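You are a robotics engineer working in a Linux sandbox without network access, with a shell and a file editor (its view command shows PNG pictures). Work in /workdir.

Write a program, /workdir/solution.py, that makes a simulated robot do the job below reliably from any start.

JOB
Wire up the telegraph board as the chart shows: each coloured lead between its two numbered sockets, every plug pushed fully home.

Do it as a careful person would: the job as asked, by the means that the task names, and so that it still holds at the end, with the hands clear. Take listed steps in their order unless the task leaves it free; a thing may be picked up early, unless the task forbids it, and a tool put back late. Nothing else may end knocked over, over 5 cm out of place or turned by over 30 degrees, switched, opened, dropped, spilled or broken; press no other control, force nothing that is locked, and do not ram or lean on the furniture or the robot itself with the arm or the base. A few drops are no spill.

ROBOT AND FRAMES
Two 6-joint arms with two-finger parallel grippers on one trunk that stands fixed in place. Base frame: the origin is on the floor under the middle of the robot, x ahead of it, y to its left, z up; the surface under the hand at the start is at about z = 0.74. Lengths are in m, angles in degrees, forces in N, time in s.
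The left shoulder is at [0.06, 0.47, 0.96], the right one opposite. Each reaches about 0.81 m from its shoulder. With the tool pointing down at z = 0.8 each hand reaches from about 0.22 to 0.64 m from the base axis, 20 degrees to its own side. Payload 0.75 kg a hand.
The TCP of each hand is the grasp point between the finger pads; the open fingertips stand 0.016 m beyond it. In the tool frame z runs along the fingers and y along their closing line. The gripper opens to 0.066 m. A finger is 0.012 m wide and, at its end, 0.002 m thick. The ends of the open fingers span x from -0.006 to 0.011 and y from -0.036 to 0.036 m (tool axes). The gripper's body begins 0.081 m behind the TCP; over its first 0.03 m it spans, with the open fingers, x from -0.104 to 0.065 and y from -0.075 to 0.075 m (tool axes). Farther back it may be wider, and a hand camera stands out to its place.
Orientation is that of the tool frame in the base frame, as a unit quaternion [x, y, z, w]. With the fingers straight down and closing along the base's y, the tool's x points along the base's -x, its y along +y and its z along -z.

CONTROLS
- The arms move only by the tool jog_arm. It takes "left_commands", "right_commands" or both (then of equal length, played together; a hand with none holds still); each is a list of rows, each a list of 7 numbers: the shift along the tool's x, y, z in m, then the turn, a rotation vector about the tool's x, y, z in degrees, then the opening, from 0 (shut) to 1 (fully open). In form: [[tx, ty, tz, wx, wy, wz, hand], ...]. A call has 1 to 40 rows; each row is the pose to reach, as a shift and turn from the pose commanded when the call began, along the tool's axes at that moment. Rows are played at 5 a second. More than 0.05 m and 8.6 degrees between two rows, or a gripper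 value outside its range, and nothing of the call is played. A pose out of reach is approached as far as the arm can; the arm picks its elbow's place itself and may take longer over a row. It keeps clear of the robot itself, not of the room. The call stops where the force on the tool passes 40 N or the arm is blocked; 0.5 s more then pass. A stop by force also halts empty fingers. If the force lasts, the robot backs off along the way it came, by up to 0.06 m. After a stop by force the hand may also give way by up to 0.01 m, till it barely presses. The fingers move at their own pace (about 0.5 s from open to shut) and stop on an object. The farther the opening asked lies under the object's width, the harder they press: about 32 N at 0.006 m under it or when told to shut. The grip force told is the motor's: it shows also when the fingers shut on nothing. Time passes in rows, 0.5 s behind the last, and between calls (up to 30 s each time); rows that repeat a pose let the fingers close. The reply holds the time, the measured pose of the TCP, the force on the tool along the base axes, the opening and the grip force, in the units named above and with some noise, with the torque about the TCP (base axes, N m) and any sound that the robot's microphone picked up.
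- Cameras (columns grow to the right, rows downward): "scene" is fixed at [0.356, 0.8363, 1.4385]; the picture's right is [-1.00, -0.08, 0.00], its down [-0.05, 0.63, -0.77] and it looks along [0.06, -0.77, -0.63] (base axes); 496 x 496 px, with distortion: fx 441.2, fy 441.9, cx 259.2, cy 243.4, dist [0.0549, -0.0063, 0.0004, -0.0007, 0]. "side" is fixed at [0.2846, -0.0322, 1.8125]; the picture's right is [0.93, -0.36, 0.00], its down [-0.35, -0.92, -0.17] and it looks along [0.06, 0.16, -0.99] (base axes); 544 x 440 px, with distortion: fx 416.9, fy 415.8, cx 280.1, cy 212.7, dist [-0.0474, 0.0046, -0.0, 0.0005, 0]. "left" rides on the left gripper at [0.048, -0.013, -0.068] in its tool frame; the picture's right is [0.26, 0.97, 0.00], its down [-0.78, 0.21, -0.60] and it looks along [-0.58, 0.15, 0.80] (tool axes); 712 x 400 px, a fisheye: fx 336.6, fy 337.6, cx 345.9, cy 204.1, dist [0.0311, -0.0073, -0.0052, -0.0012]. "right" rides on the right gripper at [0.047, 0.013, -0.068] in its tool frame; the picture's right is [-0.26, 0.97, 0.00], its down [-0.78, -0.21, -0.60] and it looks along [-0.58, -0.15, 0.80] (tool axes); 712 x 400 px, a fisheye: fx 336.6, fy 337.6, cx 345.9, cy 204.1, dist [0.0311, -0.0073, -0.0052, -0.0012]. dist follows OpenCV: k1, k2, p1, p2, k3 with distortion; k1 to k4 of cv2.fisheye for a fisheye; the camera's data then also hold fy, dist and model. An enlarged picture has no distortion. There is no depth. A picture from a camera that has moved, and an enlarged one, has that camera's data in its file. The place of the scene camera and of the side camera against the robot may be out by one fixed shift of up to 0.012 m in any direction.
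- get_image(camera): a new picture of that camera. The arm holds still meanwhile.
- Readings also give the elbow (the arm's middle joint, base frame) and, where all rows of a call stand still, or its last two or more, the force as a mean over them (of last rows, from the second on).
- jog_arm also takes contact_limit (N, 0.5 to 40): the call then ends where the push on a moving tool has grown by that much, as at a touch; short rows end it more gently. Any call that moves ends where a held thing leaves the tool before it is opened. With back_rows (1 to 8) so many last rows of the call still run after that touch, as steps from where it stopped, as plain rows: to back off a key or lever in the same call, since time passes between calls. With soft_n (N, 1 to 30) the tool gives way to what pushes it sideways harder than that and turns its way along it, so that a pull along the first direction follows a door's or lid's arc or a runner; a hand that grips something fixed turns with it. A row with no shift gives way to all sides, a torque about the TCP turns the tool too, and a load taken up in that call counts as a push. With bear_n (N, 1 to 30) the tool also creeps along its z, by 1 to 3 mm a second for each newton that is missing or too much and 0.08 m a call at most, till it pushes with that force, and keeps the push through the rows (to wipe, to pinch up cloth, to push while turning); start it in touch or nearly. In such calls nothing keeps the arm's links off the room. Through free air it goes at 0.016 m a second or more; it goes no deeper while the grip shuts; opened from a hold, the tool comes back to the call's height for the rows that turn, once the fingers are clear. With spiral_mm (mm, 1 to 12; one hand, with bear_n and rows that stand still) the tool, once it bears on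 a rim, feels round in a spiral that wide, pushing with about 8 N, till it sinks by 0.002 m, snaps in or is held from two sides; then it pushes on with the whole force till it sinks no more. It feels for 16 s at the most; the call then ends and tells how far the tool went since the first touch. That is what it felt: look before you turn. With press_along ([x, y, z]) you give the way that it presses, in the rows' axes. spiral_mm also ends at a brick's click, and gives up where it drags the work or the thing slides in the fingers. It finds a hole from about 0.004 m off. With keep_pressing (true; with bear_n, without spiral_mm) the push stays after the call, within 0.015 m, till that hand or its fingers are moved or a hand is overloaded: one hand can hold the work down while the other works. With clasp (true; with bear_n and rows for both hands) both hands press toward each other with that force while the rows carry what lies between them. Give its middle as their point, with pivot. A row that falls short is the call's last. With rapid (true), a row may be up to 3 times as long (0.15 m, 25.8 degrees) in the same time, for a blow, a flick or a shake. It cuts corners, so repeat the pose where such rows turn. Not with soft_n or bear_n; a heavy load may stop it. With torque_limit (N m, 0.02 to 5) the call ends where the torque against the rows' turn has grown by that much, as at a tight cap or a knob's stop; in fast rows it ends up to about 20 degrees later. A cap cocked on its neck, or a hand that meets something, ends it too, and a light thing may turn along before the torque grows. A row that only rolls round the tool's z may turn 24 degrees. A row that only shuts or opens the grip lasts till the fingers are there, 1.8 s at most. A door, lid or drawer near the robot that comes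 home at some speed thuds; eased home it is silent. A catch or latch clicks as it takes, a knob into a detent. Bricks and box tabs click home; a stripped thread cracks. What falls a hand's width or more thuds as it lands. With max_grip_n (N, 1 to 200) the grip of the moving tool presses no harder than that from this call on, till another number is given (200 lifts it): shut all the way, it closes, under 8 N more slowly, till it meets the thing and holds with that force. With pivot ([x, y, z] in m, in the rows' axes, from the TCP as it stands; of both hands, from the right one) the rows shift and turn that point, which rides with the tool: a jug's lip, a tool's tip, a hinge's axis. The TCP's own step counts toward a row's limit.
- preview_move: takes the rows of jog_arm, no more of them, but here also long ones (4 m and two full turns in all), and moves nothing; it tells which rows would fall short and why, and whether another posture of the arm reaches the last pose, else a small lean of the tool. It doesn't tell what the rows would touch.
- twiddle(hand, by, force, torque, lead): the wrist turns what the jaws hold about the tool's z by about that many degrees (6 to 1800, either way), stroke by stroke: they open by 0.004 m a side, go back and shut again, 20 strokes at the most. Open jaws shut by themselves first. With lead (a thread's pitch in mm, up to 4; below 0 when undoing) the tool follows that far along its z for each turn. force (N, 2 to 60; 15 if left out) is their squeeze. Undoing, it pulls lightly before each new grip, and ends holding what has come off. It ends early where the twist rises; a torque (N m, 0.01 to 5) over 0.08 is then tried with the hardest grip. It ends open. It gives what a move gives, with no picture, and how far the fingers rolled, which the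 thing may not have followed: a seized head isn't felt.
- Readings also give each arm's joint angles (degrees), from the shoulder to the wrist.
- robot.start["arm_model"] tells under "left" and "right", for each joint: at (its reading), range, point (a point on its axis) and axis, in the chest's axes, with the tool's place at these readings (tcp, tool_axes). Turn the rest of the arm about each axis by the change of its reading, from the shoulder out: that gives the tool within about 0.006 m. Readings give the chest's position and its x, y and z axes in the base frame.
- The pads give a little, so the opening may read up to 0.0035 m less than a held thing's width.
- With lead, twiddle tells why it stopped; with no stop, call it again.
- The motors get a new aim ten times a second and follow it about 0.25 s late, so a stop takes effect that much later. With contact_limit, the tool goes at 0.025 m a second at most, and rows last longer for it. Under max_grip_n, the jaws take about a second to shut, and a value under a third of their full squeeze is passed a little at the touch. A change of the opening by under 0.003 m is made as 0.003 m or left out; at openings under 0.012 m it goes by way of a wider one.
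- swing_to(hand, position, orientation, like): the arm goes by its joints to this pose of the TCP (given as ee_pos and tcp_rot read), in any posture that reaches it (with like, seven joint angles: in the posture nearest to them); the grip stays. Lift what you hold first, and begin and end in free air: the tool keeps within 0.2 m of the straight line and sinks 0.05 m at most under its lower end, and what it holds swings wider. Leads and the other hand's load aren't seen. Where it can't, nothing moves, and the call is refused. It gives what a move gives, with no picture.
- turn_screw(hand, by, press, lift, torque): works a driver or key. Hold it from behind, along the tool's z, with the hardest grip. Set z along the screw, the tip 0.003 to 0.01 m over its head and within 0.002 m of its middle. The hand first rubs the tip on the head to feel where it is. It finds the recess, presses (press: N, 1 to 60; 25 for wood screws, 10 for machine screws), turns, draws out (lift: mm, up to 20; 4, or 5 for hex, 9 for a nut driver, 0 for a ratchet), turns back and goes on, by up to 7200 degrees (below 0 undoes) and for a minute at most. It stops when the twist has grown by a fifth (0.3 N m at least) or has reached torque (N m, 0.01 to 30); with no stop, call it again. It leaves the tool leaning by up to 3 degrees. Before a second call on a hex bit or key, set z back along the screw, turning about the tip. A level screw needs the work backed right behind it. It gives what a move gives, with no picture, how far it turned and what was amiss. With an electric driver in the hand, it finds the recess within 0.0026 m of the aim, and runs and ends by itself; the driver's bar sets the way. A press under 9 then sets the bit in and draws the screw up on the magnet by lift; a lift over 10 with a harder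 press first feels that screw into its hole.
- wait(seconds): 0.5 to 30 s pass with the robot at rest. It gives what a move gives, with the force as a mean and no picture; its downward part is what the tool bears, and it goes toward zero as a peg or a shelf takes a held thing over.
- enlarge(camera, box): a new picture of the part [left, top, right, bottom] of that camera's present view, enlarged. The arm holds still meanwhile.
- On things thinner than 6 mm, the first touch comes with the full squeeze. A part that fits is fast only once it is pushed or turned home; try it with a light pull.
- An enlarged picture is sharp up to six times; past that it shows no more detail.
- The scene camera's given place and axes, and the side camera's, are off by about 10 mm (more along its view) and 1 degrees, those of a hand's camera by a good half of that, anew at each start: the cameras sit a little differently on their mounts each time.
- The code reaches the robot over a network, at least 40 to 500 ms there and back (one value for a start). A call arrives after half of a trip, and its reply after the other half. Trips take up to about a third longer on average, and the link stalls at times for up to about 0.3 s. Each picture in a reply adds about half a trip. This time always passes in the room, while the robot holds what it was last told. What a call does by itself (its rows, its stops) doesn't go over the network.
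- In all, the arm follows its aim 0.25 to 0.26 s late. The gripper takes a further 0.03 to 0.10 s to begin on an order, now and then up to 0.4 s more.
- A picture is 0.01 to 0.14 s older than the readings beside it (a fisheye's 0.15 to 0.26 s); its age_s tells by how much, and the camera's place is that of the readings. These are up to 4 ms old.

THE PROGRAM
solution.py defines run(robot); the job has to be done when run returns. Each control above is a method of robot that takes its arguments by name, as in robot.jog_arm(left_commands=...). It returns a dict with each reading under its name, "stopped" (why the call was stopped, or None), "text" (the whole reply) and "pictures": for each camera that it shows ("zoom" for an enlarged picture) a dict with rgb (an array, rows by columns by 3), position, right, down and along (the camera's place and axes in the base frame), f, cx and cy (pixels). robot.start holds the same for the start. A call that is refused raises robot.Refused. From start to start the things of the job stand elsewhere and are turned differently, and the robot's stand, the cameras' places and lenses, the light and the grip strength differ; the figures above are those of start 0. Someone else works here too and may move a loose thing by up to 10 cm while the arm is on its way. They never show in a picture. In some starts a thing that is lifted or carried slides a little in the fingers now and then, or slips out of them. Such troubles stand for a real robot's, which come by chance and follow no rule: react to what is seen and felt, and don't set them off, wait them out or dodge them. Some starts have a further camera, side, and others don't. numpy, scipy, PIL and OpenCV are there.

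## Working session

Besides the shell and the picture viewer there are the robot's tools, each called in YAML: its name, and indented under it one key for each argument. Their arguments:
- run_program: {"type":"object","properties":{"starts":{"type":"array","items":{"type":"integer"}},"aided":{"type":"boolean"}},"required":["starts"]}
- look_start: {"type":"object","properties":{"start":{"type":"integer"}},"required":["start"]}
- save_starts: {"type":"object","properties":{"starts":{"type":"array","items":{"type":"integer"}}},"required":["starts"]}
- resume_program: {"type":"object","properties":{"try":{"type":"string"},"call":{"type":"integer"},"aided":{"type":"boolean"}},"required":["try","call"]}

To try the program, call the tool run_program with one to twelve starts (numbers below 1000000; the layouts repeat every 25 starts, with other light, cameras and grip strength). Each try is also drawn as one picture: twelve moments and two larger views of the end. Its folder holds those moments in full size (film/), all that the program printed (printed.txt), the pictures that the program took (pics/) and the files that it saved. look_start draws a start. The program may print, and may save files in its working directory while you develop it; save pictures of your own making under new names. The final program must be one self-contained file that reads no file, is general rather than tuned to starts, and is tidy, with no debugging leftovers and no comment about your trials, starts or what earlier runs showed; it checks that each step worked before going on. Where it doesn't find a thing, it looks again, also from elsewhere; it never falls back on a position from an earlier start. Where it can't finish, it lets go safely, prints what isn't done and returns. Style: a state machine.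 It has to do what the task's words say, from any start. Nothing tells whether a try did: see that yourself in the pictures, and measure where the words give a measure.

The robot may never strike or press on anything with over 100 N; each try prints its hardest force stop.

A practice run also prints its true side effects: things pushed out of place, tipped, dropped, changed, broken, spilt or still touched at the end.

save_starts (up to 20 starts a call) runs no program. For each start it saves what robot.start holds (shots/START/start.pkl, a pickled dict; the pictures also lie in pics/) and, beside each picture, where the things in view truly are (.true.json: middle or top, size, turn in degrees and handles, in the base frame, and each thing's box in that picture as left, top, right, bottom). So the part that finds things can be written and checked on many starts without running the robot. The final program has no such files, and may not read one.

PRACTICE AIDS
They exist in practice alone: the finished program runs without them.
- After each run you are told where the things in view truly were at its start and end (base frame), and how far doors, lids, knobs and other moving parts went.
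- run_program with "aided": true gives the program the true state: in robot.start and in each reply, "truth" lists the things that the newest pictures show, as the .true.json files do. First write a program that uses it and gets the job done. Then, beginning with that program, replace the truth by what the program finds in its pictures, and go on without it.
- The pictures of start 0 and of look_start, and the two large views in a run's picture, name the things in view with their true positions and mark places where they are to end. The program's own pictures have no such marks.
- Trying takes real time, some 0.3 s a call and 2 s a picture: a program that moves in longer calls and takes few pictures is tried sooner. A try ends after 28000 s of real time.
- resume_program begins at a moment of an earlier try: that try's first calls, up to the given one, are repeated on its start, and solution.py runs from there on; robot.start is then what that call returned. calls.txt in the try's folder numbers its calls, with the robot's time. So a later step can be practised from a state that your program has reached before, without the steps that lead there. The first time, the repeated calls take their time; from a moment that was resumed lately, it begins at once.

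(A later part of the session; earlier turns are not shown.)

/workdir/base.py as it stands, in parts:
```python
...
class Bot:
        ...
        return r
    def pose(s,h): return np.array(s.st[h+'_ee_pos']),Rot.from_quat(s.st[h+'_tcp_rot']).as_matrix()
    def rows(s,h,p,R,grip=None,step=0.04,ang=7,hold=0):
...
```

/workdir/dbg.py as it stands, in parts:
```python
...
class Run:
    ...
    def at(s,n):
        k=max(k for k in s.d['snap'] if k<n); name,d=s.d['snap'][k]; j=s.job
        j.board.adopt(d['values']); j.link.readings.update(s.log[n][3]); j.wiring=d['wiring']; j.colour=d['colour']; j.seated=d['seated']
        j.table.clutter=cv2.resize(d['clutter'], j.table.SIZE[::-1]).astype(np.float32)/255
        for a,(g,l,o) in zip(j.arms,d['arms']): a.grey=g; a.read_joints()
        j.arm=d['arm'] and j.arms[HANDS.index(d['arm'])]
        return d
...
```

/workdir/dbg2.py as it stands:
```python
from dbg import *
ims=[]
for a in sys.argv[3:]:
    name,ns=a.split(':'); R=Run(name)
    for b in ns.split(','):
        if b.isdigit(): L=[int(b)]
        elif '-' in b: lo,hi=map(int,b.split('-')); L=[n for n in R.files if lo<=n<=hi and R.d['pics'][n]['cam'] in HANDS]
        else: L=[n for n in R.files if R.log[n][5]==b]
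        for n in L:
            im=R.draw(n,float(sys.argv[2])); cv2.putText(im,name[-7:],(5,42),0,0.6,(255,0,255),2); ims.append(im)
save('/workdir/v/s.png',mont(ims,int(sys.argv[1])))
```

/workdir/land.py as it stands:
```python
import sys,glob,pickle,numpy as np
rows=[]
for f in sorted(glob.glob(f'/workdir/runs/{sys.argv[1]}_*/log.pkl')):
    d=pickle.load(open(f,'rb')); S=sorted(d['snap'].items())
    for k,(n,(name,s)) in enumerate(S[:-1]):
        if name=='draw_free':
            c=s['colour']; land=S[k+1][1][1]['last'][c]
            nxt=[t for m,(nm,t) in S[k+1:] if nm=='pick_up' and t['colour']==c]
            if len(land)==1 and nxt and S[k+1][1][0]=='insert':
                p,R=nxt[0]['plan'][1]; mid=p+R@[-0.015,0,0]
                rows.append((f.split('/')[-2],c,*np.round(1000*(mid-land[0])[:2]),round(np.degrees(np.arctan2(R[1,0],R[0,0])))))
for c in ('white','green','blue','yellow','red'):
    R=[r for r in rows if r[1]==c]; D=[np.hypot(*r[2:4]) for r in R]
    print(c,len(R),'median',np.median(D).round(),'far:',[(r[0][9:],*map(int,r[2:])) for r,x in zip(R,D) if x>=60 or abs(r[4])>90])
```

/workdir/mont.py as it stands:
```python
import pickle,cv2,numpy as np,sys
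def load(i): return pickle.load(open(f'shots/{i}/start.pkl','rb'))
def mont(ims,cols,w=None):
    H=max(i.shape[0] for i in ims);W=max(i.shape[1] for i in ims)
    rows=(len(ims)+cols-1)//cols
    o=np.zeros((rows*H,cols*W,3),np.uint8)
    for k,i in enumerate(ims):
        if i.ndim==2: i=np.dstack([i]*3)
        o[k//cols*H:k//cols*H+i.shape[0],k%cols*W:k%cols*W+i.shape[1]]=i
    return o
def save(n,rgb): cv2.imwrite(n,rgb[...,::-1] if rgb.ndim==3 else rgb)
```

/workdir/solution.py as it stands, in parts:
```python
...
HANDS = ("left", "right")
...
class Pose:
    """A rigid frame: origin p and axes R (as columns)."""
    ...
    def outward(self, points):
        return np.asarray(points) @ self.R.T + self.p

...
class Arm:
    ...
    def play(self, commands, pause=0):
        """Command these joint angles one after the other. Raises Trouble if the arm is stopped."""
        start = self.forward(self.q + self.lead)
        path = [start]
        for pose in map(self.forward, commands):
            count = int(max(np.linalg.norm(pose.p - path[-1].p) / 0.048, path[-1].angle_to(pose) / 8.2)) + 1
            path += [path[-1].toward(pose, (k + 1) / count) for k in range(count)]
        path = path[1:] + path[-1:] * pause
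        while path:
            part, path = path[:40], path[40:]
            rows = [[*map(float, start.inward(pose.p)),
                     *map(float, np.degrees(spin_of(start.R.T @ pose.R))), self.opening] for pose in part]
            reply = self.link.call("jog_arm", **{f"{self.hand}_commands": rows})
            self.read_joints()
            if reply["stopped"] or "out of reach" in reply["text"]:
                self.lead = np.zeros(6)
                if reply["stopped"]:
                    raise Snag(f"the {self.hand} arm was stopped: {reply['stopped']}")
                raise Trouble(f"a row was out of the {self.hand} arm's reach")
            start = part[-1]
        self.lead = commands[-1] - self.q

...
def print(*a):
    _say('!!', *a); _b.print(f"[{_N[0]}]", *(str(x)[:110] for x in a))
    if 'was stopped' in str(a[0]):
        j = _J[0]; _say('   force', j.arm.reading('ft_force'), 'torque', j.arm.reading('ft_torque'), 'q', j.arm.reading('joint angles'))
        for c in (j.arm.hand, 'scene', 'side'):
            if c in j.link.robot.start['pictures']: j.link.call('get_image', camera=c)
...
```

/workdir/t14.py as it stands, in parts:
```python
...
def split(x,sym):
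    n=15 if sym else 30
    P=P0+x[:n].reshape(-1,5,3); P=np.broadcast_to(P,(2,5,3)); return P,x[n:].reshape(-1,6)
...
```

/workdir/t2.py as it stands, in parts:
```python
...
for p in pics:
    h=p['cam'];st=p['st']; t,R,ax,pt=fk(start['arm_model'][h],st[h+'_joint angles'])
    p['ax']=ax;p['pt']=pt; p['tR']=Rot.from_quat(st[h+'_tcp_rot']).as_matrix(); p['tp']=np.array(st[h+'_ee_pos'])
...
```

run_program:
  starts: [20000,10020,32018,33013,34002,35014,36010,37012,38022,39019,40024,41009]

```text
start 20000: the program ran to its end; ended at 795 s after 510 calls; force stops 0; side effects: none; picture: runs/042_start20000/film.png
truly, at the start (base frame, m): red lead middle [0.334, 0.211, 0.743]; red plug middle [0.415, 0.289, 0.746], turned -61.0 degrees; red plug middle [0.443, 0.241, 0.747], turned -62.0 degrees; blue lead middle [0.285, -0.162, 0.742]; blue plug middle [0.397, -0.15, 0.746], turned -98.0 degrees; blue plug middle [0.39, -0.205, 0.746], turned -98.0 degrees; green lead middle [0.367, 0.169, 0.744]; green plug middle [0.479, 0.151, 0.746], turned -114.0 degrees; green plug middle [0.456, 0.1, 0.746], turned -113.0 degrees; yellow lead middle [0.24, 0.386, 0.734]; yellow plug middle [0.352, 0.402, 0.747], turned -97.0 degrees; yellow plug middle [0.345, 0.347, 0.747], turned -96.0 degrees; white lead middle [0.352, -0.05, 0.743]; white plug middle [0.463, -0.032, 0.746], turned -95.0 degrees; white plug middle [0.458, -0.088, 0.746], turned -95.0 degrees
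truly, at the end (base frame, m): red lead middle [0.435, 0.248, 0.765]; red plug middle [0.532, 0.344, 0.776], turned -90.0 degrees; red plug middle [0.532, 0.126, 0.776], turned 90.0 degrees; blue lead middle [0.432, -0.041, 0.756]; blue plug middle [0.532, 0.074, 0.776], turned -90.0 degrees; blue plug middle [0.532, -0.144, 0.776], turned -90.0 degrees; green lead middle [0.425, -0.129, 0.755]; green plug middle [0.532, -0.061, 0.776], turned -90.0 degrees; green plug middle [0.532, -0.196, 0.776], turned -90.0 degrees; yellow lead middle [0.433, 0.101, 0.756]; yellow plug middle [0.532, 0.209, 0.776], turned -90.0 degrees; yellow plug middle [0.532, -0.009, 0.776], turned -91.0 degrees; white lead middle [0.424, 0.33, 0.756]; white plug middle [0.532, 0.396, 0.776], turned -90.0 degrees; white plug middle [0.532, 0.261, 0.776], turned -90.0 degrees

start 10020: the program ran to its end; ended at 700 s after 553 calls; force stops 0; side effects: none; picture: runs/042_start10020/film.png
truly, at the start (base frame, m): red lead middle [0.329, 0.271, 0.744]; red plug middle [0.439, 0.24, 0.746], turned -121.0 degrees; red plug middle [0.41, 0.193, 0.746], turned -121.0 degrees; blue lead middle [0.394, -0.145, 0.743]; blue plug middle [0.498, -0.19, 0.746], turned -128.0 degrees; blue plug middle [0.464, -0.234, 0.746], turned -128.0 degrees; green lead middle [0.356, 0.157, 0.743]; green plug middle [0.469, 0.145, 0.746], turned -110.0 degrees; green plug middle [0.45, 0.093, 0.746], turned -110.0 degrees; yellow lead middle [0.273, 0.315, 0.741]; yellow plug middle [0.386, 0.327, 0.746], turned -99.0 degrees; yellow plug middle [0.377, 0.272, 0.747], turned -98.0 degrees; white lead middle [0.361, -0.008, 0.743]; white plug middle [0.474, -0.003, 0.746],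 turned -102.0 degrees; white plug middle [0.462, -0.058, 0.746], turned -102.0 degrees
truly, at the end (base frame, m): red lead middle [0.432, 0.234, 0.758]; red plug middle [0.531, 0.344, 0.776], turned -90.0 degrees; red plug middle [0.532, 0.126, 0.776], turned -90.0 degrees; blue lead middle [0.433, -0.044, 0.756]; blue plug middle [0.532, 0.074, 0.776], turned -90.0 degrees; blue plug middle [0.532, -0.144, 0.776], turned -90.0 degrees; green lead middle [0.442, -0.099, 0.77]; green plug middle [0.532, -0.196, 0.776], turned -90.0 degrees; green plug middle [0.532, -0.061, 0.776], turned 90.0 degrees; yellow lead middle [0.433, 0.102, 0.756]; yellow plug middle [0.532, 0.209, 0.776], turned -90.0 degrees; yellow plug middle [0.532, -0.009, 0.776], turned -91.0 degrees; white lead middle [0.423, 0.331, 0.756]; white plug middle [0.532, 0.396, 0.776], turned -90.0 degrees; white plug middle [0.532, 0.261, 0.776], turned -90.0 degrees

start 32018: the program ran to its end; ended at 725 s after 530 calls; force stops 0; side effects: none; picture: runs/042_start32018/film.png
truly, at the start (base frame, m): red lead middle [0.381, 0.259, 0.743]; red plug middle [0.491, 0.233, 0.746], turned -118.0 degrees; red plug middle [0.465, 0.183, 0.746], turned -118.0 degrees; blue lead middle [0.383, -0.112, 0.743]; blue plug middle [0.492, -0.145, 0.746], turned -122.0 degrees; blue plug middle [0.463, -0.193, 0.746], turned -122.0 degrees; green lead middle [0.333, 0.026, 0.743]; green plug middle [0.434, 0.076, 0.746], turned -78.0 degrees; green plug middle [0.447, 0.022, 0.747], turned -80.0 degrees; yellow lead middle [0.347, 0.318, 0.744]; yellow plug middle [0.456, 0.352, 0.746], turned -87.0 degrees; yellow plug middle [0.458, 0.295, 0.746], turned -87.0 degrees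; white lead middle [0.357, -0.026, 0.744]; white plug middle [0.471, -0.035, 0.746], turned -109.0 degrees; white plug middle [0.451, -0.088, 0.746], turned -107.0 degrees
truly, at the end (base frame, m): red lead middle [0.432, 0.233, 0.758]; red plug middle [0.532, 0.344, 0.776], turned -90.0 degrees; red plug middle [0.532, 0.126, 0.776], turned -90.0 degrees; blue lead middle [0.437, -0.022, 0.768]; blue plug middle [0.532, -0.144, 0.776], turned -90.0 degrees; blue plug middle [0.532, 0.074, 0.776], turned 90.0 degrees; green lead middle [0.429, -0.133, 0.77]; green plug middle [0.532, -0.061, 0.776], turned 90.0 degrees; green plug middle [0.532, -0.196, 0.776], turned -90.0 degrees; yellow lead middle [0.436, 0.114, 0.755]; yellow plug middle [0.532, 0.209, 0.776], turned -90.0 degrees; yellow plug middle [0.532, -0.009, 0.776], turned -90.0 degrees; white lead middle [0.424, 0.328, 0.756]; white plug middle [0.532, 0.396, 0.776], turned -90.0 degrees; white plug middle [0.532, 0.261, 0.776], turned -90.0 degrees
[245] find_plug: the right arm was stopped: stopped in row 3 (right hand): the arm was blocked; the commanded pose i

start 33013: the program ran to its end; ended at 730 s after 563 calls; force stops 0; side effects: none; picture: runs/042_start33013/film.png
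truly, at the start (base frame, m): red lead middle [0.305, 0.152, 0.743]; red plug middle [0.396, 0.221, 0.746], turned -66.0 degrees; red plug middle [0.417, 0.169, 0.747], turned -67.0 degrees; blue lead middle [0.379, -0.254, 0.743]; blue plug middle [0.485, -0.214, 0.746], turned -84.0 degrees; blue plug middle [0.491, -0.27, 0.746], turned -84.0 degrees; green lead middle [0.376, 0.047, 0.744]; green plug middle [0.48, 0.086, 0.746], turned -87.0 degrees; green plug middle [0.49, 0.03, 0.746], turned -81.0 degrees; yellow lead middle [0.342, 0.357, 0.743]; yellow plug middle [0.45, 0.39, 0.746], turned -88.0 degrees; yellow plug middle [0.453, 0.334, 0.746], turned -88.0 degrees; white lead middle [0.303, 0.047, 0.744]; white plug middle [0.41, 0.018, 0.746], turned -120.0 degrees; white plug middle [0.387, -0.03, 0.746], turned -118.0 degrees
truly, at the end (base frame, m): red lead middle [0.437, 0.246, 0.769]; red plug middle [0.532, 0.344, 0.776], turned -89.0 degrees; red plug middle [0.532, 0.126, 0.776], turned 90.0 degrees; blue lead middle [0.434, -0.047, 0.757]; blue plug middle [0.532, 0.074, 0.776], turned -90.0 degrees; blue plug middle [0.532, -0.144, 0.776], turned -90.0 degrees; green lead middle [0.425, -0.131, 0.755]; green plug middle [0.532, -0.061, 0.776], turned -90.0 degrees; green plug middle [0.532, -0.196, 0.776], turned -90.0 degrees; yellow lead middle [0.433, 0.104, 0.756]; yellow plug middle [0.532, 0.209, 0.776], turned -90.0 degrees; yellow plug middle [0.532, -0.009, 0.776], turned -90.0 degrees; white lead middle [0.425, 0.327, 0.755]; white plug middle [0.532, 0.396, 0.776], turned -90.0 degrees; white plug middle [0.532, 0.261, 0.776], turned -90.0 degrees

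start 34002: the program ran to its end; ended at 1130 s after 658 calls; force stops 2, the hardest at 40 N; side effects: none; picture: runs/042_start34002/film.png
truly, at the start (base frame, m): red lead middle [0.388, 0.266, 0.743]; red plug middle [0.492, 0.31, 0.746], turned -81.0 degrees; red plug middle [0.5, 0.255, 0.746], turned -81.0 degrees; blue lead middle [0.374, -0.238, 0.744]; blue plug middle [0.471, -0.179, 0.747], turned -74.0 degrees; blue plug middle [0.489, -0.233, 0.746], turned -73.0 degrees; green lead middle [0.379, 0.126, 0.743]; green plug middle [0.492, 0.119, 0.746], turned -108.0 degrees; green plug middle [0.476, 0.066, 0.746], turned -108.0 degrees; yellow lead middle [0.238, 0.385, 0.732]; yellow plug middle [0.35, 0.385, 0.747], turned -104.0 degrees; yellow plug middle [0.336, 0.332, 0.746], turned -104.0 degrees; white lead middle [0.382, -0.138, 0.743]; white plug middle [0.469, -0.067, 0.746], turned -65.0 degrees; white plug middle [0.493, -0.118, 0.746], turned -65.0 degrees
truly, at the end (base frame, m): red lead middle [0.433, 0.234, 0.756]; red plug middle [0.532, 0.344, 0.776], turned -90.0 degrees; red plug middle [0.532, 0.126, 0.776], turned -90.0 degrees; blue lead middle [0.433, -0.043, 0.756]; blue plug middle [0.532, 0.074, 0.776], turned -90.0 degrees; blue plug middle [0.532, -0.144, 0.776], turned -90.0 degrees; green lead middle [0.441, -0.1, 0.77]; green plug middle [0.532, -0.196, 0.776], turned -90.0 degrees; green plug middle [0.532, -0.061, 0.776], turned 90.0 degrees; yellow lead middle [0.433, 0.098, 0.756]; yellow plug middle [0.532, 0.209, 0.776], turned -90.0 degrees; yellow plug middle [0.532, -0.009, 0.776], turned -90.0 degrees; white lead middle [0.459, 0.292, 0.78]; white plug middle [0.532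, 0.261, 0.776], turned 90.0 degrees; white plug middle [0.532, 0.396, 0.776], turned -90.0 degrees
[476] draw_free: the left arm was stopped: stopped in row 13 (left hand): the force on the tool passed its limit at 
[502] draw_free: the left arm was stopped: stopped in row 10 (left hand): the force on the tool passed its limit at

start 35014: the program ran to its end; ended at 724 s after 509 calls; force stops 0; side effects: none; picture: runs/042_start35014/film.png
truly, at the start (base frame, m): red lead middle [0.307, 0.317, 0.743]; red plug middle [0.418, 0.327, 0.747], turned -100.0 degrees; red plug middle [0.411, 0.271, 0.746], turned -99.0 degrees; blue lead middle [0.327, -0.185, 0.743]; blue plug middle [0.439, -0.167, 0.746], turned -95.0 degrees; blue plug middle [0.434, -0.222, 0.746], turned -95.0 degrees; green lead middle [0.286, 0.159, 0.743]; green plug middle [0.39, 0.205, 0.746], turned -81.0 degrees; green plug middle [0.399, 0.15, 0.746], turned -81.0 degrees; yellow lead middle [0.328, 0.389, 0.744]; yellow plug middle [0.439, 0.415, 0.746], turned -92.0 degrees; yellow plug middle [0.437, 0.359, 0.746], turned -92.0 degrees; white lead middle [0.329, -0.022, 0.743]; white plug middle [0.442, -0.019, 0.746], turned -102.0 degrees; white plug middle [0.43, -0.073, 0.746], turned -102.0 degrees
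truly, at the end (base frame, m): red lead middle [0.382, 0.282, 0.757]; red plug middle [0.481, 0.394, 0.776], turned -90.0 degrees; red plug middle [0.482, 0.176, 0.776], turned -90.0 degrees; blue lead middle [0.382, 0.014, 0.757]; blue plug middle [0.482, 0.124, 0.776], turned -90.0 degrees; blue plug middle [0.482, -0.094, 0.776], turned -90.0 degrees; green lead middle [0.375, -0.077, 0.755]; green plug middle [0.482, -0.011, 0.776], turned -90.0 degrees; green plug middle [0.482, -0.146, 0.776], turned -90.0 degrees; yellow lead middle [0.387, 0.135, 0.766]; yellow plug middle [0.482, 0.259, 0.776], turned 90.0 degrees; yellow plug middle [0.482, 0.041, 0.776], turned -90.0 degrees; white lead middle [0.374, 0.38, 0.756]; white plug middle [0.482, 0.446, 0.776], turned -90.0 degrees; white plug middle [0.482, 0.311, 0.776], turned -90.0 degrees

start 36010: the program ran to its end; ended at 921 s after 611 calls; force stops 0; side effects: none; picture: runs/042_start36010/film.png
truly, at the start (base frame, m): red lead middle [0.368, 0.16, 0.743]; red plug middle [0.451, 0.237, 0.746], turned -61.0 degrees; red plug middle [0.478, 0.188, 0.746], turned -61.0 degrees; blue lead middle [0.38, -0.21, 0.743]; blue plug middle [0.461, -0.13, 0.746], turned -60.0 degrees; blue plug middle [0.49, -0.179, 0.746], turned -60.0 degrees; green lead middle [0.336, 0.094, 0.744]; green plug middle [0.442, 0.133, 0.746], turned -85.0 degrees; green plug middle [0.448, 0.077, 0.746], turned -85.0 degrees; yellow lead middle [0.33, 0.432, 0.743]; yellow plug middle [0.439, 0.398, 0.746], turned -122.0 degrees; yellow plug middle [0.409, 0.35, 0.746], turned -122.0 degrees; white lead middle [0.309, -0.067, 0.743]; white plug middle [0.409, -0.013, 0.746], turned -76.0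 degrees; white plug middle [0.422, -0.068, 0.746], turned -76.0 degrees
truly, at the end (base frame, m): red lead middle [0.433, 0.232, 0.757]; red plug middle [0.532, 0.344, 0.776], turned -90.0 degrees; red plug middle [0.532, 0.126, 0.776], turned -90.0 degrees; blue lead middle [0.432, -0.038, 0.757]; blue plug middle [0.532, 0.074, 0.776], turned -90.0 degrees; blue plug middle [0.532, -0.144, 0.776], turned -90.0 degrees; green lead middle [0.431, -0.126, 0.752]; green plug middle [0.532, -0.061, 0.776], turned -90.0 degrees; green plug middle [0.532, -0.196, 0.776], turned -90.0 degrees; yellow lead middle [0.439, 0.113, 0.767]; yellow plug middle [0.532, -0.009, 0.776], turned -90.0 degrees; yellow plug middle [0.532, 0.209, 0.776], turned 90.0 degrees; white lead middle [0.443, 0.281, 0.758]; white plug middle [0.532, 0.396, 0.776], turned -90.0 degrees; white plug middle [0.532, 0.261, 0.776], turned -2.0 degrees
[364] find_plug: the left arm was stopped: stopped in row 4 (left hand): the arm was blocked; the commanded pose is

start 37012: the program ran to its end; ended at 687 s after 511 calls; force stops 0; side effects: none; picture: runs/042_start37012/film.png
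truly, at the start (base frame, m): red lead middle [0.328, 0.278, 0.743]; red plug middle [0.441, 0.268, 0.746], turned -109.0 degrees; red plug middle [0.422, 0.216, 0.746], turned -109.0 degrees; blue lead middle [0.358, -0.178, 0.743]; blue plug middle [0.471, -0.174, 0.746], turned -102.0 degrees; blue plug middle [0.459, -0.229, 0.746], turned -102.0 degrees; green lead middle [0.374, 0.054, 0.743]; green plug middle [0.484, 0.084, 0.746], turned -89.0 degrees; green plug middle [0.485, 0.028, 0.746], turned -89.0 degrees; yellow lead middle [0.33, 0.396, 0.743]; yellow plug middle [0.441, 0.418, 0.746], turned -93.0 degrees; yellow plug middle [0.438, 0.362, 0.746], turned -93.0 degrees; white lead middle [0.324, -0.023, 0.744]; white plug middle [0.437, -0.03, 0.747], turned -109.0 degrees; white plug middle [0.421, -0.085, 0.746], turned -109.0 degrees
truly, at the end (base frame, m): red lead middle [0.431, 0.231, 0.763]; red plug middle [0.532, 0.344, 0.776], turned -90.0 degrees; red plug middle [0.532, 0.126, 0.776], turned -90.0 degrees; blue lead middle [0.432, -0.037, 0.756]; blue plug middle [0.532, 0.074, 0.776], turned -90.0 degrees; blue plug middle [0.532, -0.144, 0.776], turned -90.0 degrees; green lead middle [0.425, -0.127, 0.755]; green plug middle [0.532, -0.061, 0.776], turned -90.0 degrees; green plug middle [0.532, -0.196, 0.776], turned -90.0 degrees; yellow lead middle [0.433, 0.09, 0.76]; yellow plug middle [0.532, -0.009, 0.776], turned 90.0 degrees; yellow plug middle [0.532, 0.209, 0.776], turned -90.0 degrees; white lead middle [0.424, 0.328, 0.757]; white plug middle [0.532, 0.396, 0.776], turned -90.0 degrees; white plug middle [0.532, 0.261, 0.776], turned -90.0 degrees

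start 38022: the program ran to its end; ended at 809 s after 548 calls; force stops 0; side effects: none; picture: runs/042_start38022/film.png
truly, at the start (base frame, m): red lead middle [0.381, 0.176, 0.743]; red plug middle [0.463, 0.254, 0.746], turned -61.0 degrees; red plug middle [0.491, 0.205, 0.746], turned -61.0 degrees; blue lead middle [0.314, -0.2, 0.743]; blue plug middle [0.419, -0.156, 0.746], turned -81.0 degrees; blue plug middle [0.427, -0.211, 0.746], turned -81.0 degrees; green lead middle [0.373, 0.014, 0.743]; green plug middle [0.471, 0.072, 0.746], turned -73.0 degrees; green plug middle [0.486, 0.018, 0.746], turned -72.0 degrees; yellow lead middle [0.376, 0.312, 0.743]; yellow plug middle [0.446, 0.402, 0.746], turned -52.0 degrees; yellow plug middle [0.48, 0.357, 0.746], turned -52.0 degrees; white lead middle [0.316, -0.066, 0.744]; white plug middle [0.426, -0.039, 0.746], turned -92.0 degrees; white plug middle [0.426, -0.096, 0.746], turned -90.0 degrees
truly, at the end (base frame, m): red lead middle [0.433, 0.236, 0.757]; red plug middle [0.532, 0.344, 0.776], turned -90.0 degrees; red plug middle [0.532, 0.126, 0.776], turned -90.0 degrees; blue lead middle [0.432, -0.04, 0.756]; blue plug middle [0.532, 0.074, 0.776], turned -90.0 degrees; blue plug middle [0.532, -0.144, 0.776], turned -90.0 degrees; green lead middle [0.425, -0.13, 0.755]; green plug middle [0.532, -0.061, 0.776], turned -90.0 degrees; green plug middle [0.532, -0.196, 0.776], turned -90.0 degrees; yellow lead middle [0.434, 0.099, 0.754]; yellow plug middle [0.532, 0.209, 0.776], turned -90.0 degrees; yellow plug middle [0.532, -0.009, 0.776], turned -91.0 degrees; white lead middle [0.426, 0.325, 0.755]; white plug middle [0.531, 0.396, 0.776], turned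 -90.0 degrees; white plug middle [0.532, 0.261, 0.776], turned -90.0 degrees

start 39019: the program ran to its end; ended at 1439 s after 1002 calls; force stops 0; side effects: none; picture: runs/042_start39019/film.png
truly, at the start (base frame, m): red lead middle [0.308, 0.29, 0.744]; red plug middle [0.416, 0.325, 0.746], turned -86.0 degrees; red plug middle [0.42, 0.269, 0.746], turned -86.0 degrees; blue lead middle [0.395, -0.225, 0.743]; blue plug middle [0.464, -0.135, 0.746], turned -52.0 degrees; blue plug middle [0.499, -0.18, 0.746], turned -52.0 degrees; green lead middle [0.349, 0.175, 0.743]; green plug middle [0.462, 0.166, 0.746], turned -109.0 degrees; green plug middle [0.443, 0.113, 0.746], turned -109.0 degrees; yellow lead middle [0.343, 0.368, 0.743]; yellow plug middle [0.435, 0.434, 0.746], turned -69.0 degrees; yellow plug middle [0.456, 0.381, 0.746], turned -69.0 degrees; white lead middle [0.386, -0.087, 0.743]; white plug middle [0.461, -0.002, 0.746], turned -55.0 degrees; white plug middle [0.492, -0.048, 0.746], turned -55.0 degrees
truly, at the end (base frame, m): red lead middle [0.432, 0.282, 0.755]; red plug middle [0.531, 0.394, 0.776], turned -90.0 degrees; red plug middle [0.532, 0.176, 0.776], turned -90.0 degrees; blue lead middle [0.432, 0.013, 0.756]; blue plug middle [0.532, 0.124, 0.776], turned -90.0 degrees; blue plug middle [0.532, -0.094, 0.776], turned -90.0 degrees; green lead middle [0.425, -0.08, 0.755]; green plug middle [0.532, -0.011, 0.776], turned -90.0 degrees; green plug middle [0.532, -0.146, 0.776], turned -90.0 degrees; yellow lead middle [0.433, 0.15, 0.756]; yellow plug middle [0.532, 0.259, 0.776], turned -90.0 degrees; yellow plug middle [0.532, 0.041, 0.776], turned -90.0 degrees; white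 lead middle [0.481, 0.387, 0.765]; white plug middle [0.532, 0.311, 0.776], turned 90.0 degrees; white plug middle [0.532, 0.446, 0.776], turned -89.0 degrees
[781] insert: the plug is held too near its pin
[892] insert: the plug is held too near its pin

start 40024: the program ran to its end; ended at 822 s after 632 calls; force stops 0; side effects: none; picture: runs/042_start40024/film.png
truly, at the start (base frame, m): red lead middle [0.389, 0.307, 0.743]; red plug middle [0.502, 0.316, 0.746], turned -100.0 degrees; red plug middle [0.492, 0.26, 0.746], turned -100.0 degrees; blue lead middle [0.319, -0.255, 0.743]; blue plug middle [0.388, -0.165, 0.746], turned -52.0 degrees; blue plug middle [0.422, -0.209, 0.746], turned -52.0 degrees; green lead middle [0.329, 0.157, 0.743]; green plug middle [0.442, 0.15, 0.746], turned -108.0 degrees; green plug middle [0.425, 0.097, 0.746], turned -108.0 degrees; yellow lead middle [0.34, 0.466, 0.743]; yellow plug middle [0.453, 0.455, 0.746], turned -110.0 degrees; yellow plug middle [0.434, 0.402, 0.746], turned -110.0 degrees; white lead middle [0.332, -0.017, 0.743]; white plug middle [0.445, -0.017, 0.746], turned -105.0 degrees; white plug middle [0.431, -0.071, 0.746], turned -105.0 degrees
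truly, at the end (base frame, m): red lead middle [0.433, 0.232, 0.757]; red plug middle [0.532, 0.344, 0.776], turned -90.0 degrees; red plug middle [0.532, 0.126, 0.776], turned -90.0 degrees; blue lead middle [0.432, -0.04, 0.757]; blue plug middle [0.532, 0.074, 0.776], turned -90.0 degrees; blue plug middle [0.532, -0.144, 0.776], turned -90.0 degrees; green lead middle [0.424, -0.114, 0.764]; green plug middle [0.532, -0.196, 0.776], turned 49.0 degrees; green plug middle [0.532, -0.061, 0.776], turned 90.0 degrees; yellow lead middle [0.433, 0.101, 0.756]; yellow plug middle [0.532, 0.209, 0.776], turned -90.0 degrees; yellow plug middle [0.532, -0.009, 0.776], turned -90.0 degrees; white lead middle [0.425, 0.326, 0.754]; white plug middle [0.532, 0.396, 0.776], turned -90.0 degrees; white plug middle [0.532, 0.261, 0.776], turned -90.0 degrees
[173] pick_up: the plug is not under the hand

start 41009: the program ran to its end; ended at 876 s after 591 calls; force stops 0; side effects: none; picture: runs/042_start41009/film.png
truly, at the start (base frame, m): red lead middle [0.369, 0.28, 0.744]; red plug middle [0.48, 0.257, 0.746], turned -116.0 degrees; red plug middle [0.455, 0.207, 0.747], turned -117.0 degrees; blue lead middle [0.295, -0.203, 0.742]; blue plug middle [0.388, -0.166, 0.746], turned -88.0 degrees; blue plug middle [0.422, -0.231, 0.746], turned -93.0 degrees; green lead middle [0.362, 0.178, 0.743]; green plug middle [0.469, 0.141, 0.746], turned -125.0 degrees; green plug middle [0.437, 0.095, 0.746], turned -124.0 degrees; yellow lead middle [0.333, 0.398, 0.743]; yellow plug middle [0.446, 0.397, 0.746], turned -105.0 degrees; yellow plug middle [0.432, 0.343, 0.746], turned -105.0 degrees; white lead middle [0.289, -0.084, 0.742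]; white plug middle [0.387, -0.009, 0.746], turned -59.0 degrees; white plug middle [0.391, -0.066, 0.746], turned -64.0 degrees
truly, at the end (base frame, m): red lead middle [0.432, 0.233, 0.755]; red plug middle [0.531, 0.344, 0.776], turned -90.0 degrees; red plug middle [0.532, 0.126, 0.776], turned -90.0 degrees; blue lead middle [0.432, -0.04, 0.757]; blue plug middle [0.532, 0.074, 0.776], turned -90.0 degrees; blue plug middle [0.532, -0.144, 0.776], turned -90.0 degrees; green lead middle [0.441, -0.099, 0.77]; green plug middle [0.531, -0.196, 0.776], turned -90.0 degrees; green plug middle [0.532, -0.061, 0.776], turned 90.0 degrees; yellow lead middle [0.433, 0.099, 0.756]; yellow plug middle [0.532, 0.209, 0.776], turned -90.0 degrees; yellow plug middle [0.532, -0.009, 0.776], turned -90.0 degrees; white lead middle [0.425, 0.336, 0.759]; white plug middle [0.532, 0.396, 0.776], turned -90.0 degrees; white plug middle [0.532, 0.261, 0.776], turned -90.0 degrees
[412] insert: the plug is held too near its pin
```

```bash
cd /workdir && cat src/[a-w]_*.py > solution.py; python3 land.py 042; grep -h -B2 -A3 "was stopped" runs/042_start{32018,36010}/out.txt | cut -c1-150; grep -h -A12 -B4 "^\[476\] !!" runs/042_start34002/out.txt | cut -c1-130; grep -h -A1 "^\[502\] !!" runs/042_start34002/out.txt | cut -c1-130; cat > t82.py <<'E'
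from dbg import *
ims=[]
for a in sys.argv[1:]:
    name,n=a.split(':'); n=int(n); R=Run(name); R.at(n); arm=R.job.arm
    hand=list(R.log[n][2])[0].split('_')[0]; arm=R.job.arms[HANDS.index(hand)]
    rows=np.array(R.log[n][2][hand+'_commands']); b=R.log[n-1][3]; c=R.log[n][3]
    P=Pose(b[hand+'_ee_pos'],Rotation.from_quat(b[hand+'_tcp_rot']).as_matrix())
    print(a,R.log[n][5],len(rows),'rows; from',b[hand+'_ee_pos'],b[hand+'_joint angles'],'w',b[hand+'_width'],'\n  to',np.round(1000*P.outward(rows[-1,:3])),'stopped at',c[hand+'_ee_pos'],'w',c[hand+'_width'],'dt',round(c['t']-b['t'],1))
    for m in range(n+1,n+4):
        if m in R.files:
            im=cv2.imread(R.files[m])[...,::-1]
            if R.d['pics'][m]['cam'] in HANDS: im=im[::-1,::-1]
            s=min(620/im.shape[1],440/im.shape[0]); ims.append(cv2.resize(np.ascontiguousarray(im),None,fx=s,fy=s,interpolation=cv2.INTER_AREA))
        else: ims.append(np.zeros((9,9,3),np.uint8))
save('v/s.png',mont(ims,3))
E
python3 t82.py 042_start32018:245 042_start36010:364 042_start34002:476 042_start34002:502
```

```text
white 14 median 14.0 far: [('39019', -54, -50, 59), ('41009', -4, 60, -20)]
green 12 median 20.0 far: []
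blue 12 median 47.0 far: [('35014', -9, -64, 11), ('40024', -11, -90, 32)]
yellow 12 median 26.0 far: []
red 14 median 20.0 far: [('39019', 59, -179, -1)]
[230]   grasp ('cord', -0.04) w 0.0004 off [-19.7  -0.5  20.8] plug dz 0.3 open 17.5
[231] lay_down blue r (22, 0, 0) [ 455. -187.  748.] h-32 -> [ 387. -118.  748.] h0 cost 0.2
[245] !! find_plug: the right arm was stopped: stopped in row 3 (right hand): the arm was blocked; the commanded pose is now the measured one
[245]    force [8.0, 8.4, -1.7] torque [-0.17, 0.06, 0.05] q [47.1, 32.6, 0.0, 78.3, -1.2, 71.5, 52.0]
[248] recover
[253] pick_up blue r (28, 0, 0) [ 484. -140.  747.] h-29 -> 9 cost 0.2
--
[352]   grasp ('pin', 0.012) w 0.0019 off [29.6  0.   2.7] plug dz 0.3 open 9.6
[353] lay_down yellow l (18, 0, 0) [432. 404. 748.] h-32 -> [390. 182. 747.] h0 cost 0.7
[364] !! find_plug: the left arm was stopped: stopped in row 4 (left hand): the arm was blocked; the commanded pose is now the measured one
[364]    force [0.7, -0.3, 2.6] torque [0.04, 0.12, 0.02] q [38.5, 21.6, 0.0, 103.7, -7.8, 50.0, 53.0]
[367] recover
[372] pick_up yellow l (35, 10, 0) [400. 202. 747.] h-25 -> 7 cost 2.8
[466] pick_up red l (35, 0, 0) [493. 256. 745.] h9 -> 5 cost 0.4
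[473]   grasp ('body', np.float64(-0.0175)) w 0.0118 off [ 1.6  0.2 14.2] plug dz 0.1 open 27.7
[475]   hold [ 2.  13.9] p35.1 -> [ 1.9 12.8] p35.8 ag 0.99/1
[475] draw_free
[476] !! draw_free: the left arm was stopped: stopped in row 13 (left hand): the force on the tool passed its limit at 40 N (the r
[476]    force [4.1, 1.4, -5.4] torque [0.06, 0.22, 0.01] q [30.7, 5.9, 0.0, 120.0, -0.5, 23.6, 0.4]
[479] recover
[480] lay_down red l (35, 0, 0) [494. 256. 745.] h9 -> [451. 245. 745.] h9 cost 0.4
[492] pick_up red l (22, 0, 0) [450. 244. 744.] h8 -> 5 cost 0.0
[499]   grasp ('body', np.float64(-0.0145)) w 0.0118 off [ 4.  -0.1 11.7] plug dz -0.1 open 27.7
[501]   hold [ 5.2 11.3] p22.2 -> [ 4.6 11.4] p22.0 ag 0.70/6
[501] draw_free
[502] !! draw_free: the left arm was stopped: stopped in row 10 (left hand): the force on the tool passed its limit at 40 N (the r
[502]    force [3.9, 2.2, -2.9] torque [0.07, 0.21, 0.01] q [32.1, 8.0, 0.0, 118.3, -3.5, 25.1, 5.7]
[505] recover
[506] lay_down red l (22, 0, 0) [451. 244. 745.] h9 -> [440. 248. 745.] h-30 cost 0.0
[518] pick_up red l (28, 5, 0) [481. 314. 744.] h-6 -> 5 cost 1.4
[502] !! draw_free: the left arm was stopped: stopped in row 10 (left hand): the force on the tool passed its limit at 40 N (the r
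[502]    force [3.9, 2.2, -2.9] torque [0.07, 0.21, 0.01] q [32.1, 8.0, 0.0, 118.3, -3.5, 25.1, 5.7]
042_start32018:245 move 6 rows; from [0.3869, -0.129, 0.8819] [46.6, 29.5, 0.0, 82.0, -0.8, 70.2, 54.6] w 0.0324 
  to [338.  18. 883.] stopped at [0.3925, -0.1184, 0.874] w 0.0324 dt 1.8
042_start36010:364 move 6 rows; from [0.4182, 0.2021, 0.7972] [42.3, 27.5, 0.0, 107.2, -21.8, 35.3, 65.0] w 0.0251 
  to [337. 167. 915.] stopped at [0.4078, 0.2197, 0.8458] w 0.066 dt 1.6
042_start34002:476 move 13 rows; from [0.4564, 0.2425, 0.8191] [40.5, 23.8, 0.0, 115.9, -61.9, 28.5, 102.7] w 0.0118 
  to [430. 218. 959.] stopped at [0.4339, 0.2489, 0.9036] w 0.0118 dt 4.5
042_start34002:502 move 10 rows; from [0.4221, 0.2341, 0.8223] [40.6, 20.8, 0.0, 114.5, -32.1, 32.1, 76.1] w 0.0118 
  to [429. 208. 956.] stopped at [0.4343, 0.2413, 0.8963] w 0.0118 dt 4.2
```

View /workdir/v/s.png

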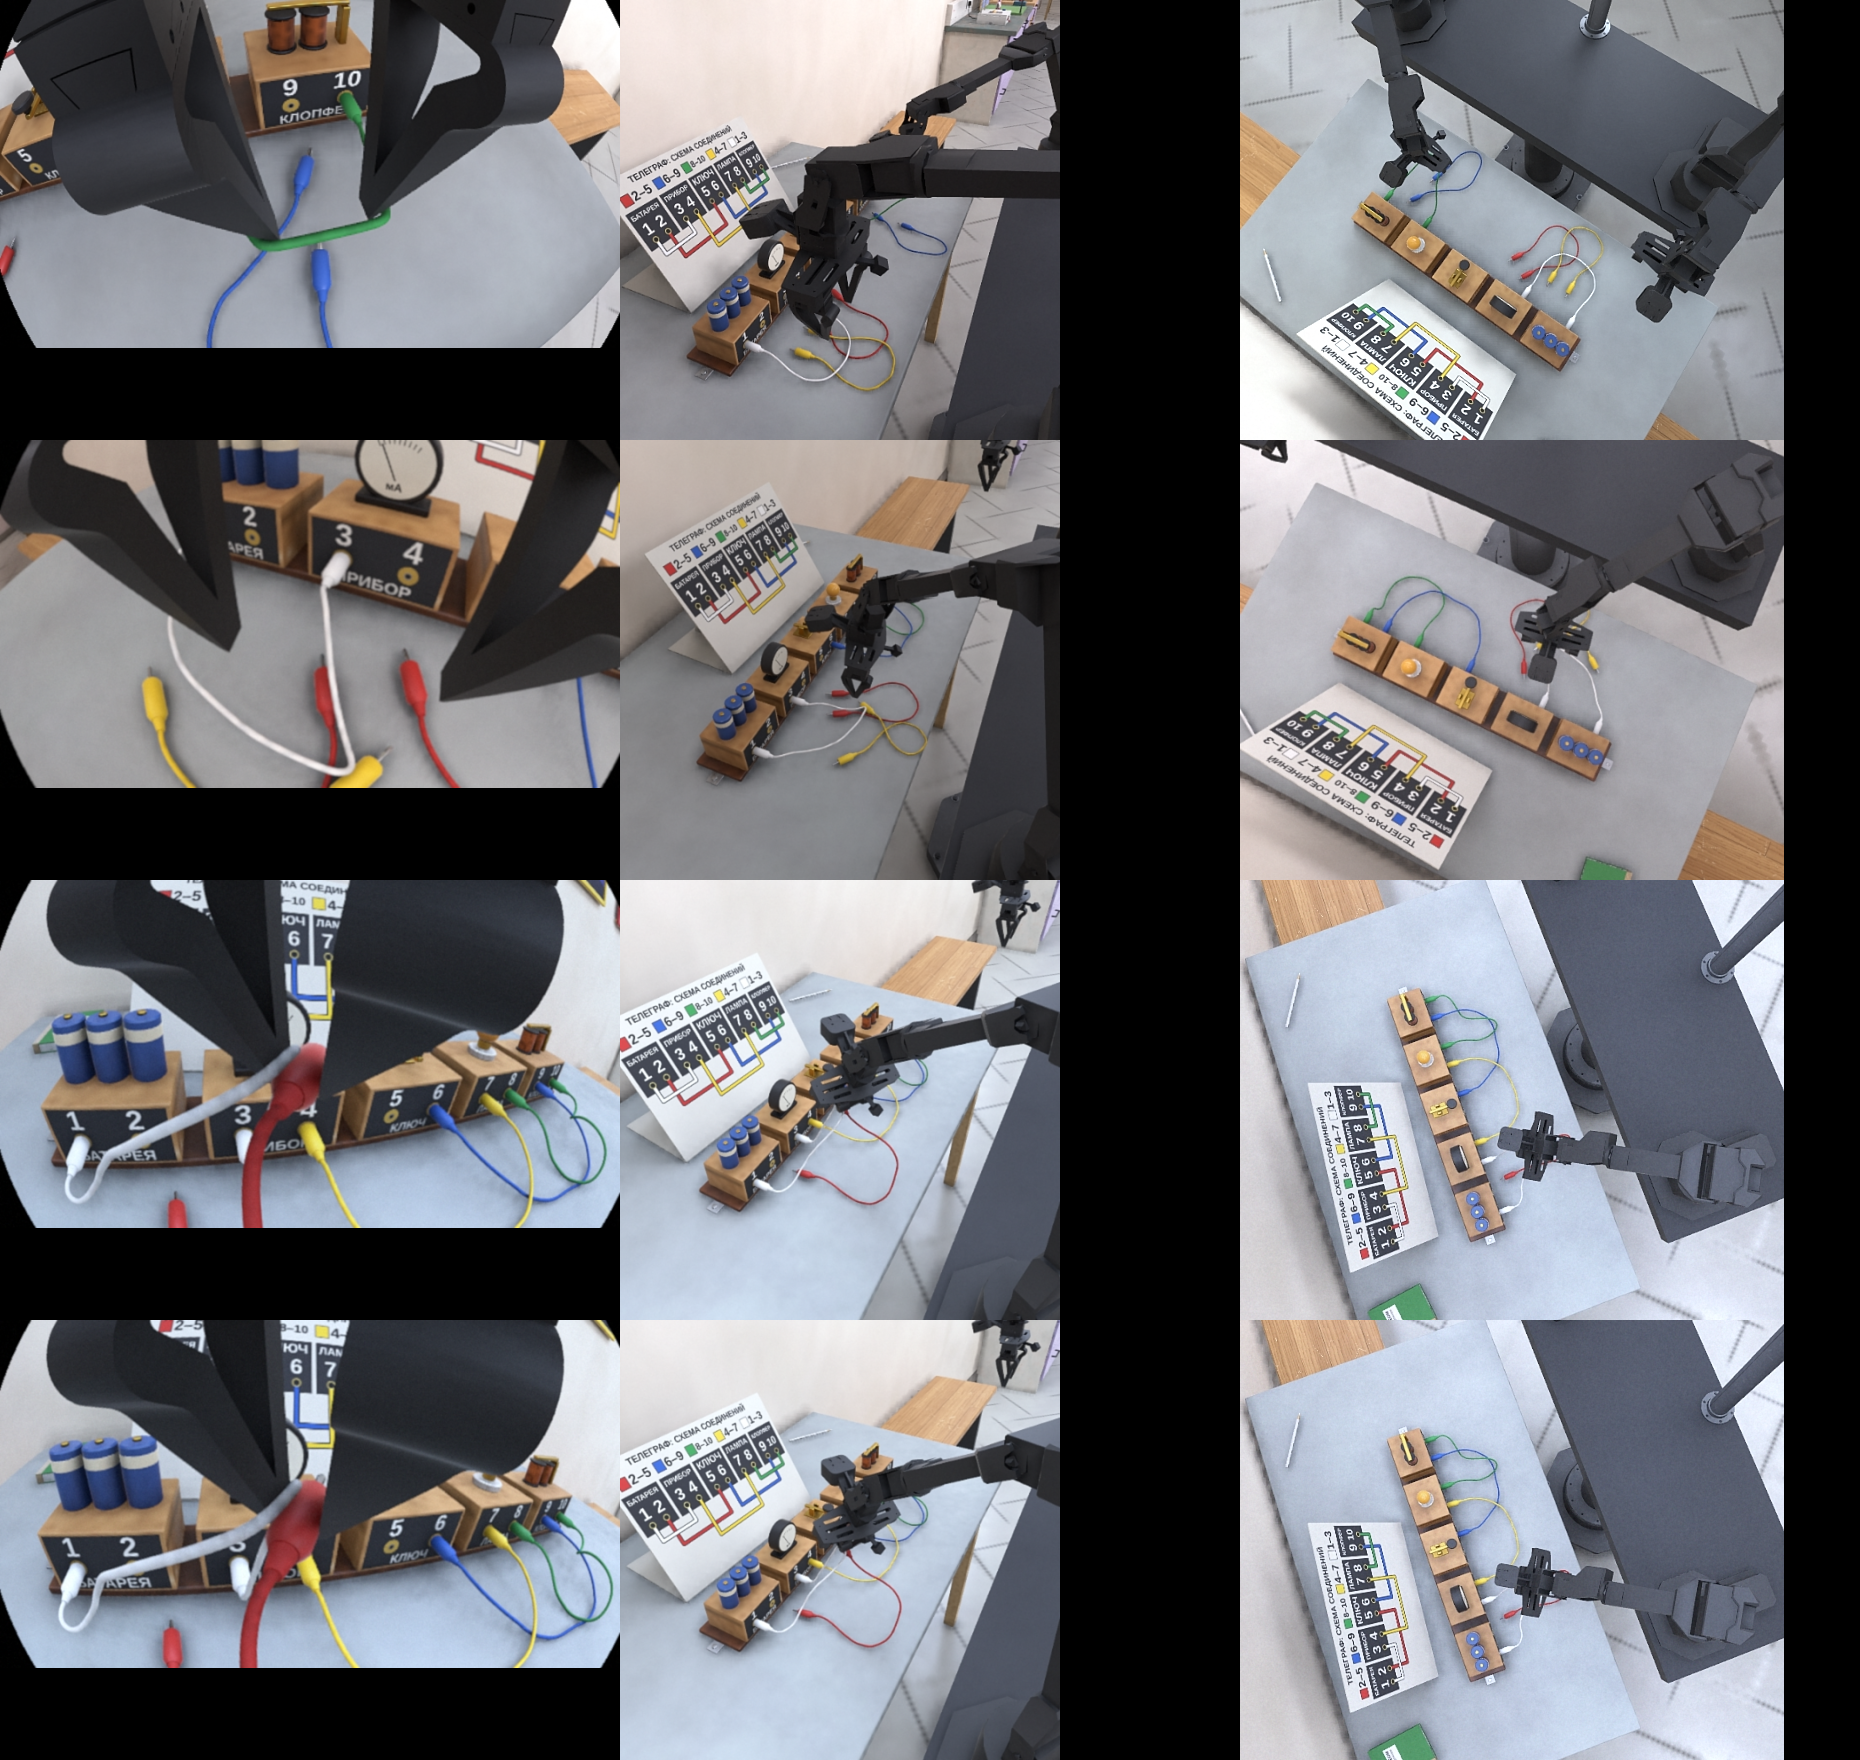

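```bash
cd /workdir && grep -v "hold\|grasp" runs/042_start39019/out.txt | awk -F'[][]' '$2>=440' | sed 's/ring.*idle/../; s/ring.*//' | cut -c1-105 | head -75; python3 dbg2.py 4 0.55 042_start34002:467-475,493-501
```

```text
[445]   push 5 IN snap n 8 9 .. 7.0 0.6/13 3.3/9 3.8/12 6.5/14 7.7/21 8.7/24 10.5/16 11.1/23 12.9/28 13.0
[449]   gap 5 0.1 . ag 1.0 
[451] pick_up red l (22, 0, 0) [411. 373. 748.] h55 -> 2 cost 0.0
[461] !! put back
[461] lay_down red l (22, 0, 0) [411. 373. 748.] h55 -> [411. 373. 748.] h55 cost 0.0
[477] pick_up red l (22, 0, 0) [409. 373. 747.] h59 -> 2 cost 0.0
[487] !! put back
[487] lay_down red l (22, 0, 0) [409. 374. 748.] h59 -> [409. 374. 748.] h59 cost 0.0
[501] pick_up red l (22, 0, 0) [409. 372. 747.] h60 -> 2 cost 0.0
[509] lay_down red l (22, 0, 0) [409. 373. 748.] h60 -> [460. 349. 748.] h30 cost 0.3
[518] pick_up red l (22, 0, 0) [461. 348. 747.] h33 -> 2 cost 0.0
[545]   push 2 IN snap n 7 7 .. 7.0 4.2/13 6.9/7 7.4/13 7.7/18 9.2/17 11.8/19 12.6/24 12.7/31 
[549]   gap 2 1.5 . ag 1.0 
[560]   push 2 IN SILENT n 0 3 .. 7.0 11.9/18 12.0/19 12.0/26 
[564]   gap 2 1.5 . ag 1.0 
[574]   push 2 IN SILENT n 0 3 .. 7.0 12.0/16 12.0/21 12.1/27 
[578]   gap 2 1.6 . ag 1.0 
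[589]   push 2 IN SILENT n 0 3 .. 7.0 11.7/12 11.9/24 12.1/28 
[593]   gap 2 1.6 . ag 1.0 
[593] pull_out
[595]   gap 2 1.7 . ag 1.0 
[608] HEARD pop
[610]   pulled 11.6/3 11.5/-3 10.9/-9 9.9/-14 6.1/-17 -14.3/-0
[610] lay_down red l (22, 0, 0) [481. 388. 808.] h-1 -> [460. 389. 748.] h30 cost 0.4
[621] pick_up red l (22, 0, 0) [465. 386. 747.] h46 -> 2 cost 0.0
[653]   push 2 IN snap n 7 11 .. 7.0 3.8/14 5.2/10 7.2/14 8.2/17 8.8/21 9.8/22 10.6/27 10.8/25 11.8/23 12
[657]   gap 2 1.1 . ag 0.98 
[667]   push 2 IN SILENT n 0 3 .. 7.0 12.3/14 12.3/24 12.5/25 
[671]   gap 2 1.2 . ag 1.0 
[682]   push 2 IN SILENT n 0 3 .. 7.0 12.2/13 12.4/22 12.6/26 
[686]   gap 2 1.2 . ag 1.0 
[697]   push 2 IN SILENT n 0 3 .. 7.0 12.2/16 12.5/23 12.5/29 
[701]   gap 2 1.3 . ag 1.0 
[701] pull_out
[703]   gap 2 1.3 . ag 1.0 
[716] HEARD pop
[718]   pulled 11.9/2 11.9/-5 11.2/-11 10.3/-16 5.4/-16 -15.2/-1
[718] lay_down red l (22, 0, 0) [480. 388. 809.] h-1 -> [439. 269. 748.] h0 cost 0.3
[727] pull_out
[729]   gap 1 -0.4 . ag 0.98 
[743] HEARD pop
[745]   pulled 13.6/3 13.5/-6 13.4/-12 12.0/-18 8.2/-17 3.5/-12 -20.6/-2
[745] lay_down white l (22, 0, 0) [474. 444. 809.] h-0 -> [439. 269. 748.] h0 cost 0.4
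[754] pull_out
[756]   gap 3 -0.3 . ag 1.0 
[768] HEARD pop
[770]   pulled 13.5/-1 13.5/-6 13.5/-13 12.4/-16 10.6/-22 -8.4/-0
[770] draw_free
[781] !! insert: the plug is held too near its pin
[781] recover
[784] lay_down white l (22, 0, 0) [453. 310. 812.] h-0 -> [439. 269. 748.] h0 cost 0.2
[795] pick_up white l (22, 0, 0) [371. 419. 748.] h59 -> 1 cost 0.0
[804] draw_free
[828]   push 1 IN snap n 7 7 .. 7.0 2.8/12 4.2/10 6.6/12 7.5/15 9.2/23 9.4/23 12.7/13 13.7/24 
[832]   gap 1 -0.6 . ag 0.99 
[834] pick_up white l (22, 0, 0) [410. 304. 748.] h-83 -> 3 cost 0.0
[861]   push 3 IN snap n 7 6 .. 7.0 3.9/12 6.1/8 7.0/10 8.3/17 9.3/21 13.2/14 13.5/24 
[865]   gap 3 -0.6 . ag 1.0 
[865] pull_out
[867]   gap 5 0.6 . ag 1.0 
[879] HEARD pop
[881]   pulled 12.6/-0 12.5/-4 12.5/-10 12.3/-20 9.6/-19 -31.7/0
[881] draw_free
[892] !! insert: the plug is held too near its pin
[892] recover
[895] lay_down red l (22, 0, 0) [452. 175. 812.] h-0 -> [459. 169. 748.] h0 cost 0.1
[908] pick_up red l (22, 0, 0) [464. 170. 747.] h-1 -> 5 cost 0.0
[918] draw_free
[942]   push 5 IN snap n 6 8 .. 7.0 0.5/13 1.3/11 5.9/10 6.9/14 8.4/22 8.9/23 10.7/16 12.8/19 13.6/27 
[946]   gap 5 -0.2 . ag 1.0 
[948] pick_up red l (22, 0, 0) [399. 332. 747.] h46 -> 2 cost 0.0
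[976]   push 2 IN snap n 8 6 .. 7.0 4.2/15 7.0/7 7.9/12 8.4/15 9.3/24 12.8/13 13.3/25 
[980]   gap 2 0.2 . ag 0.92 
[980] inspect
[982]   gap 1 -0.4 . ag 0.99 
```

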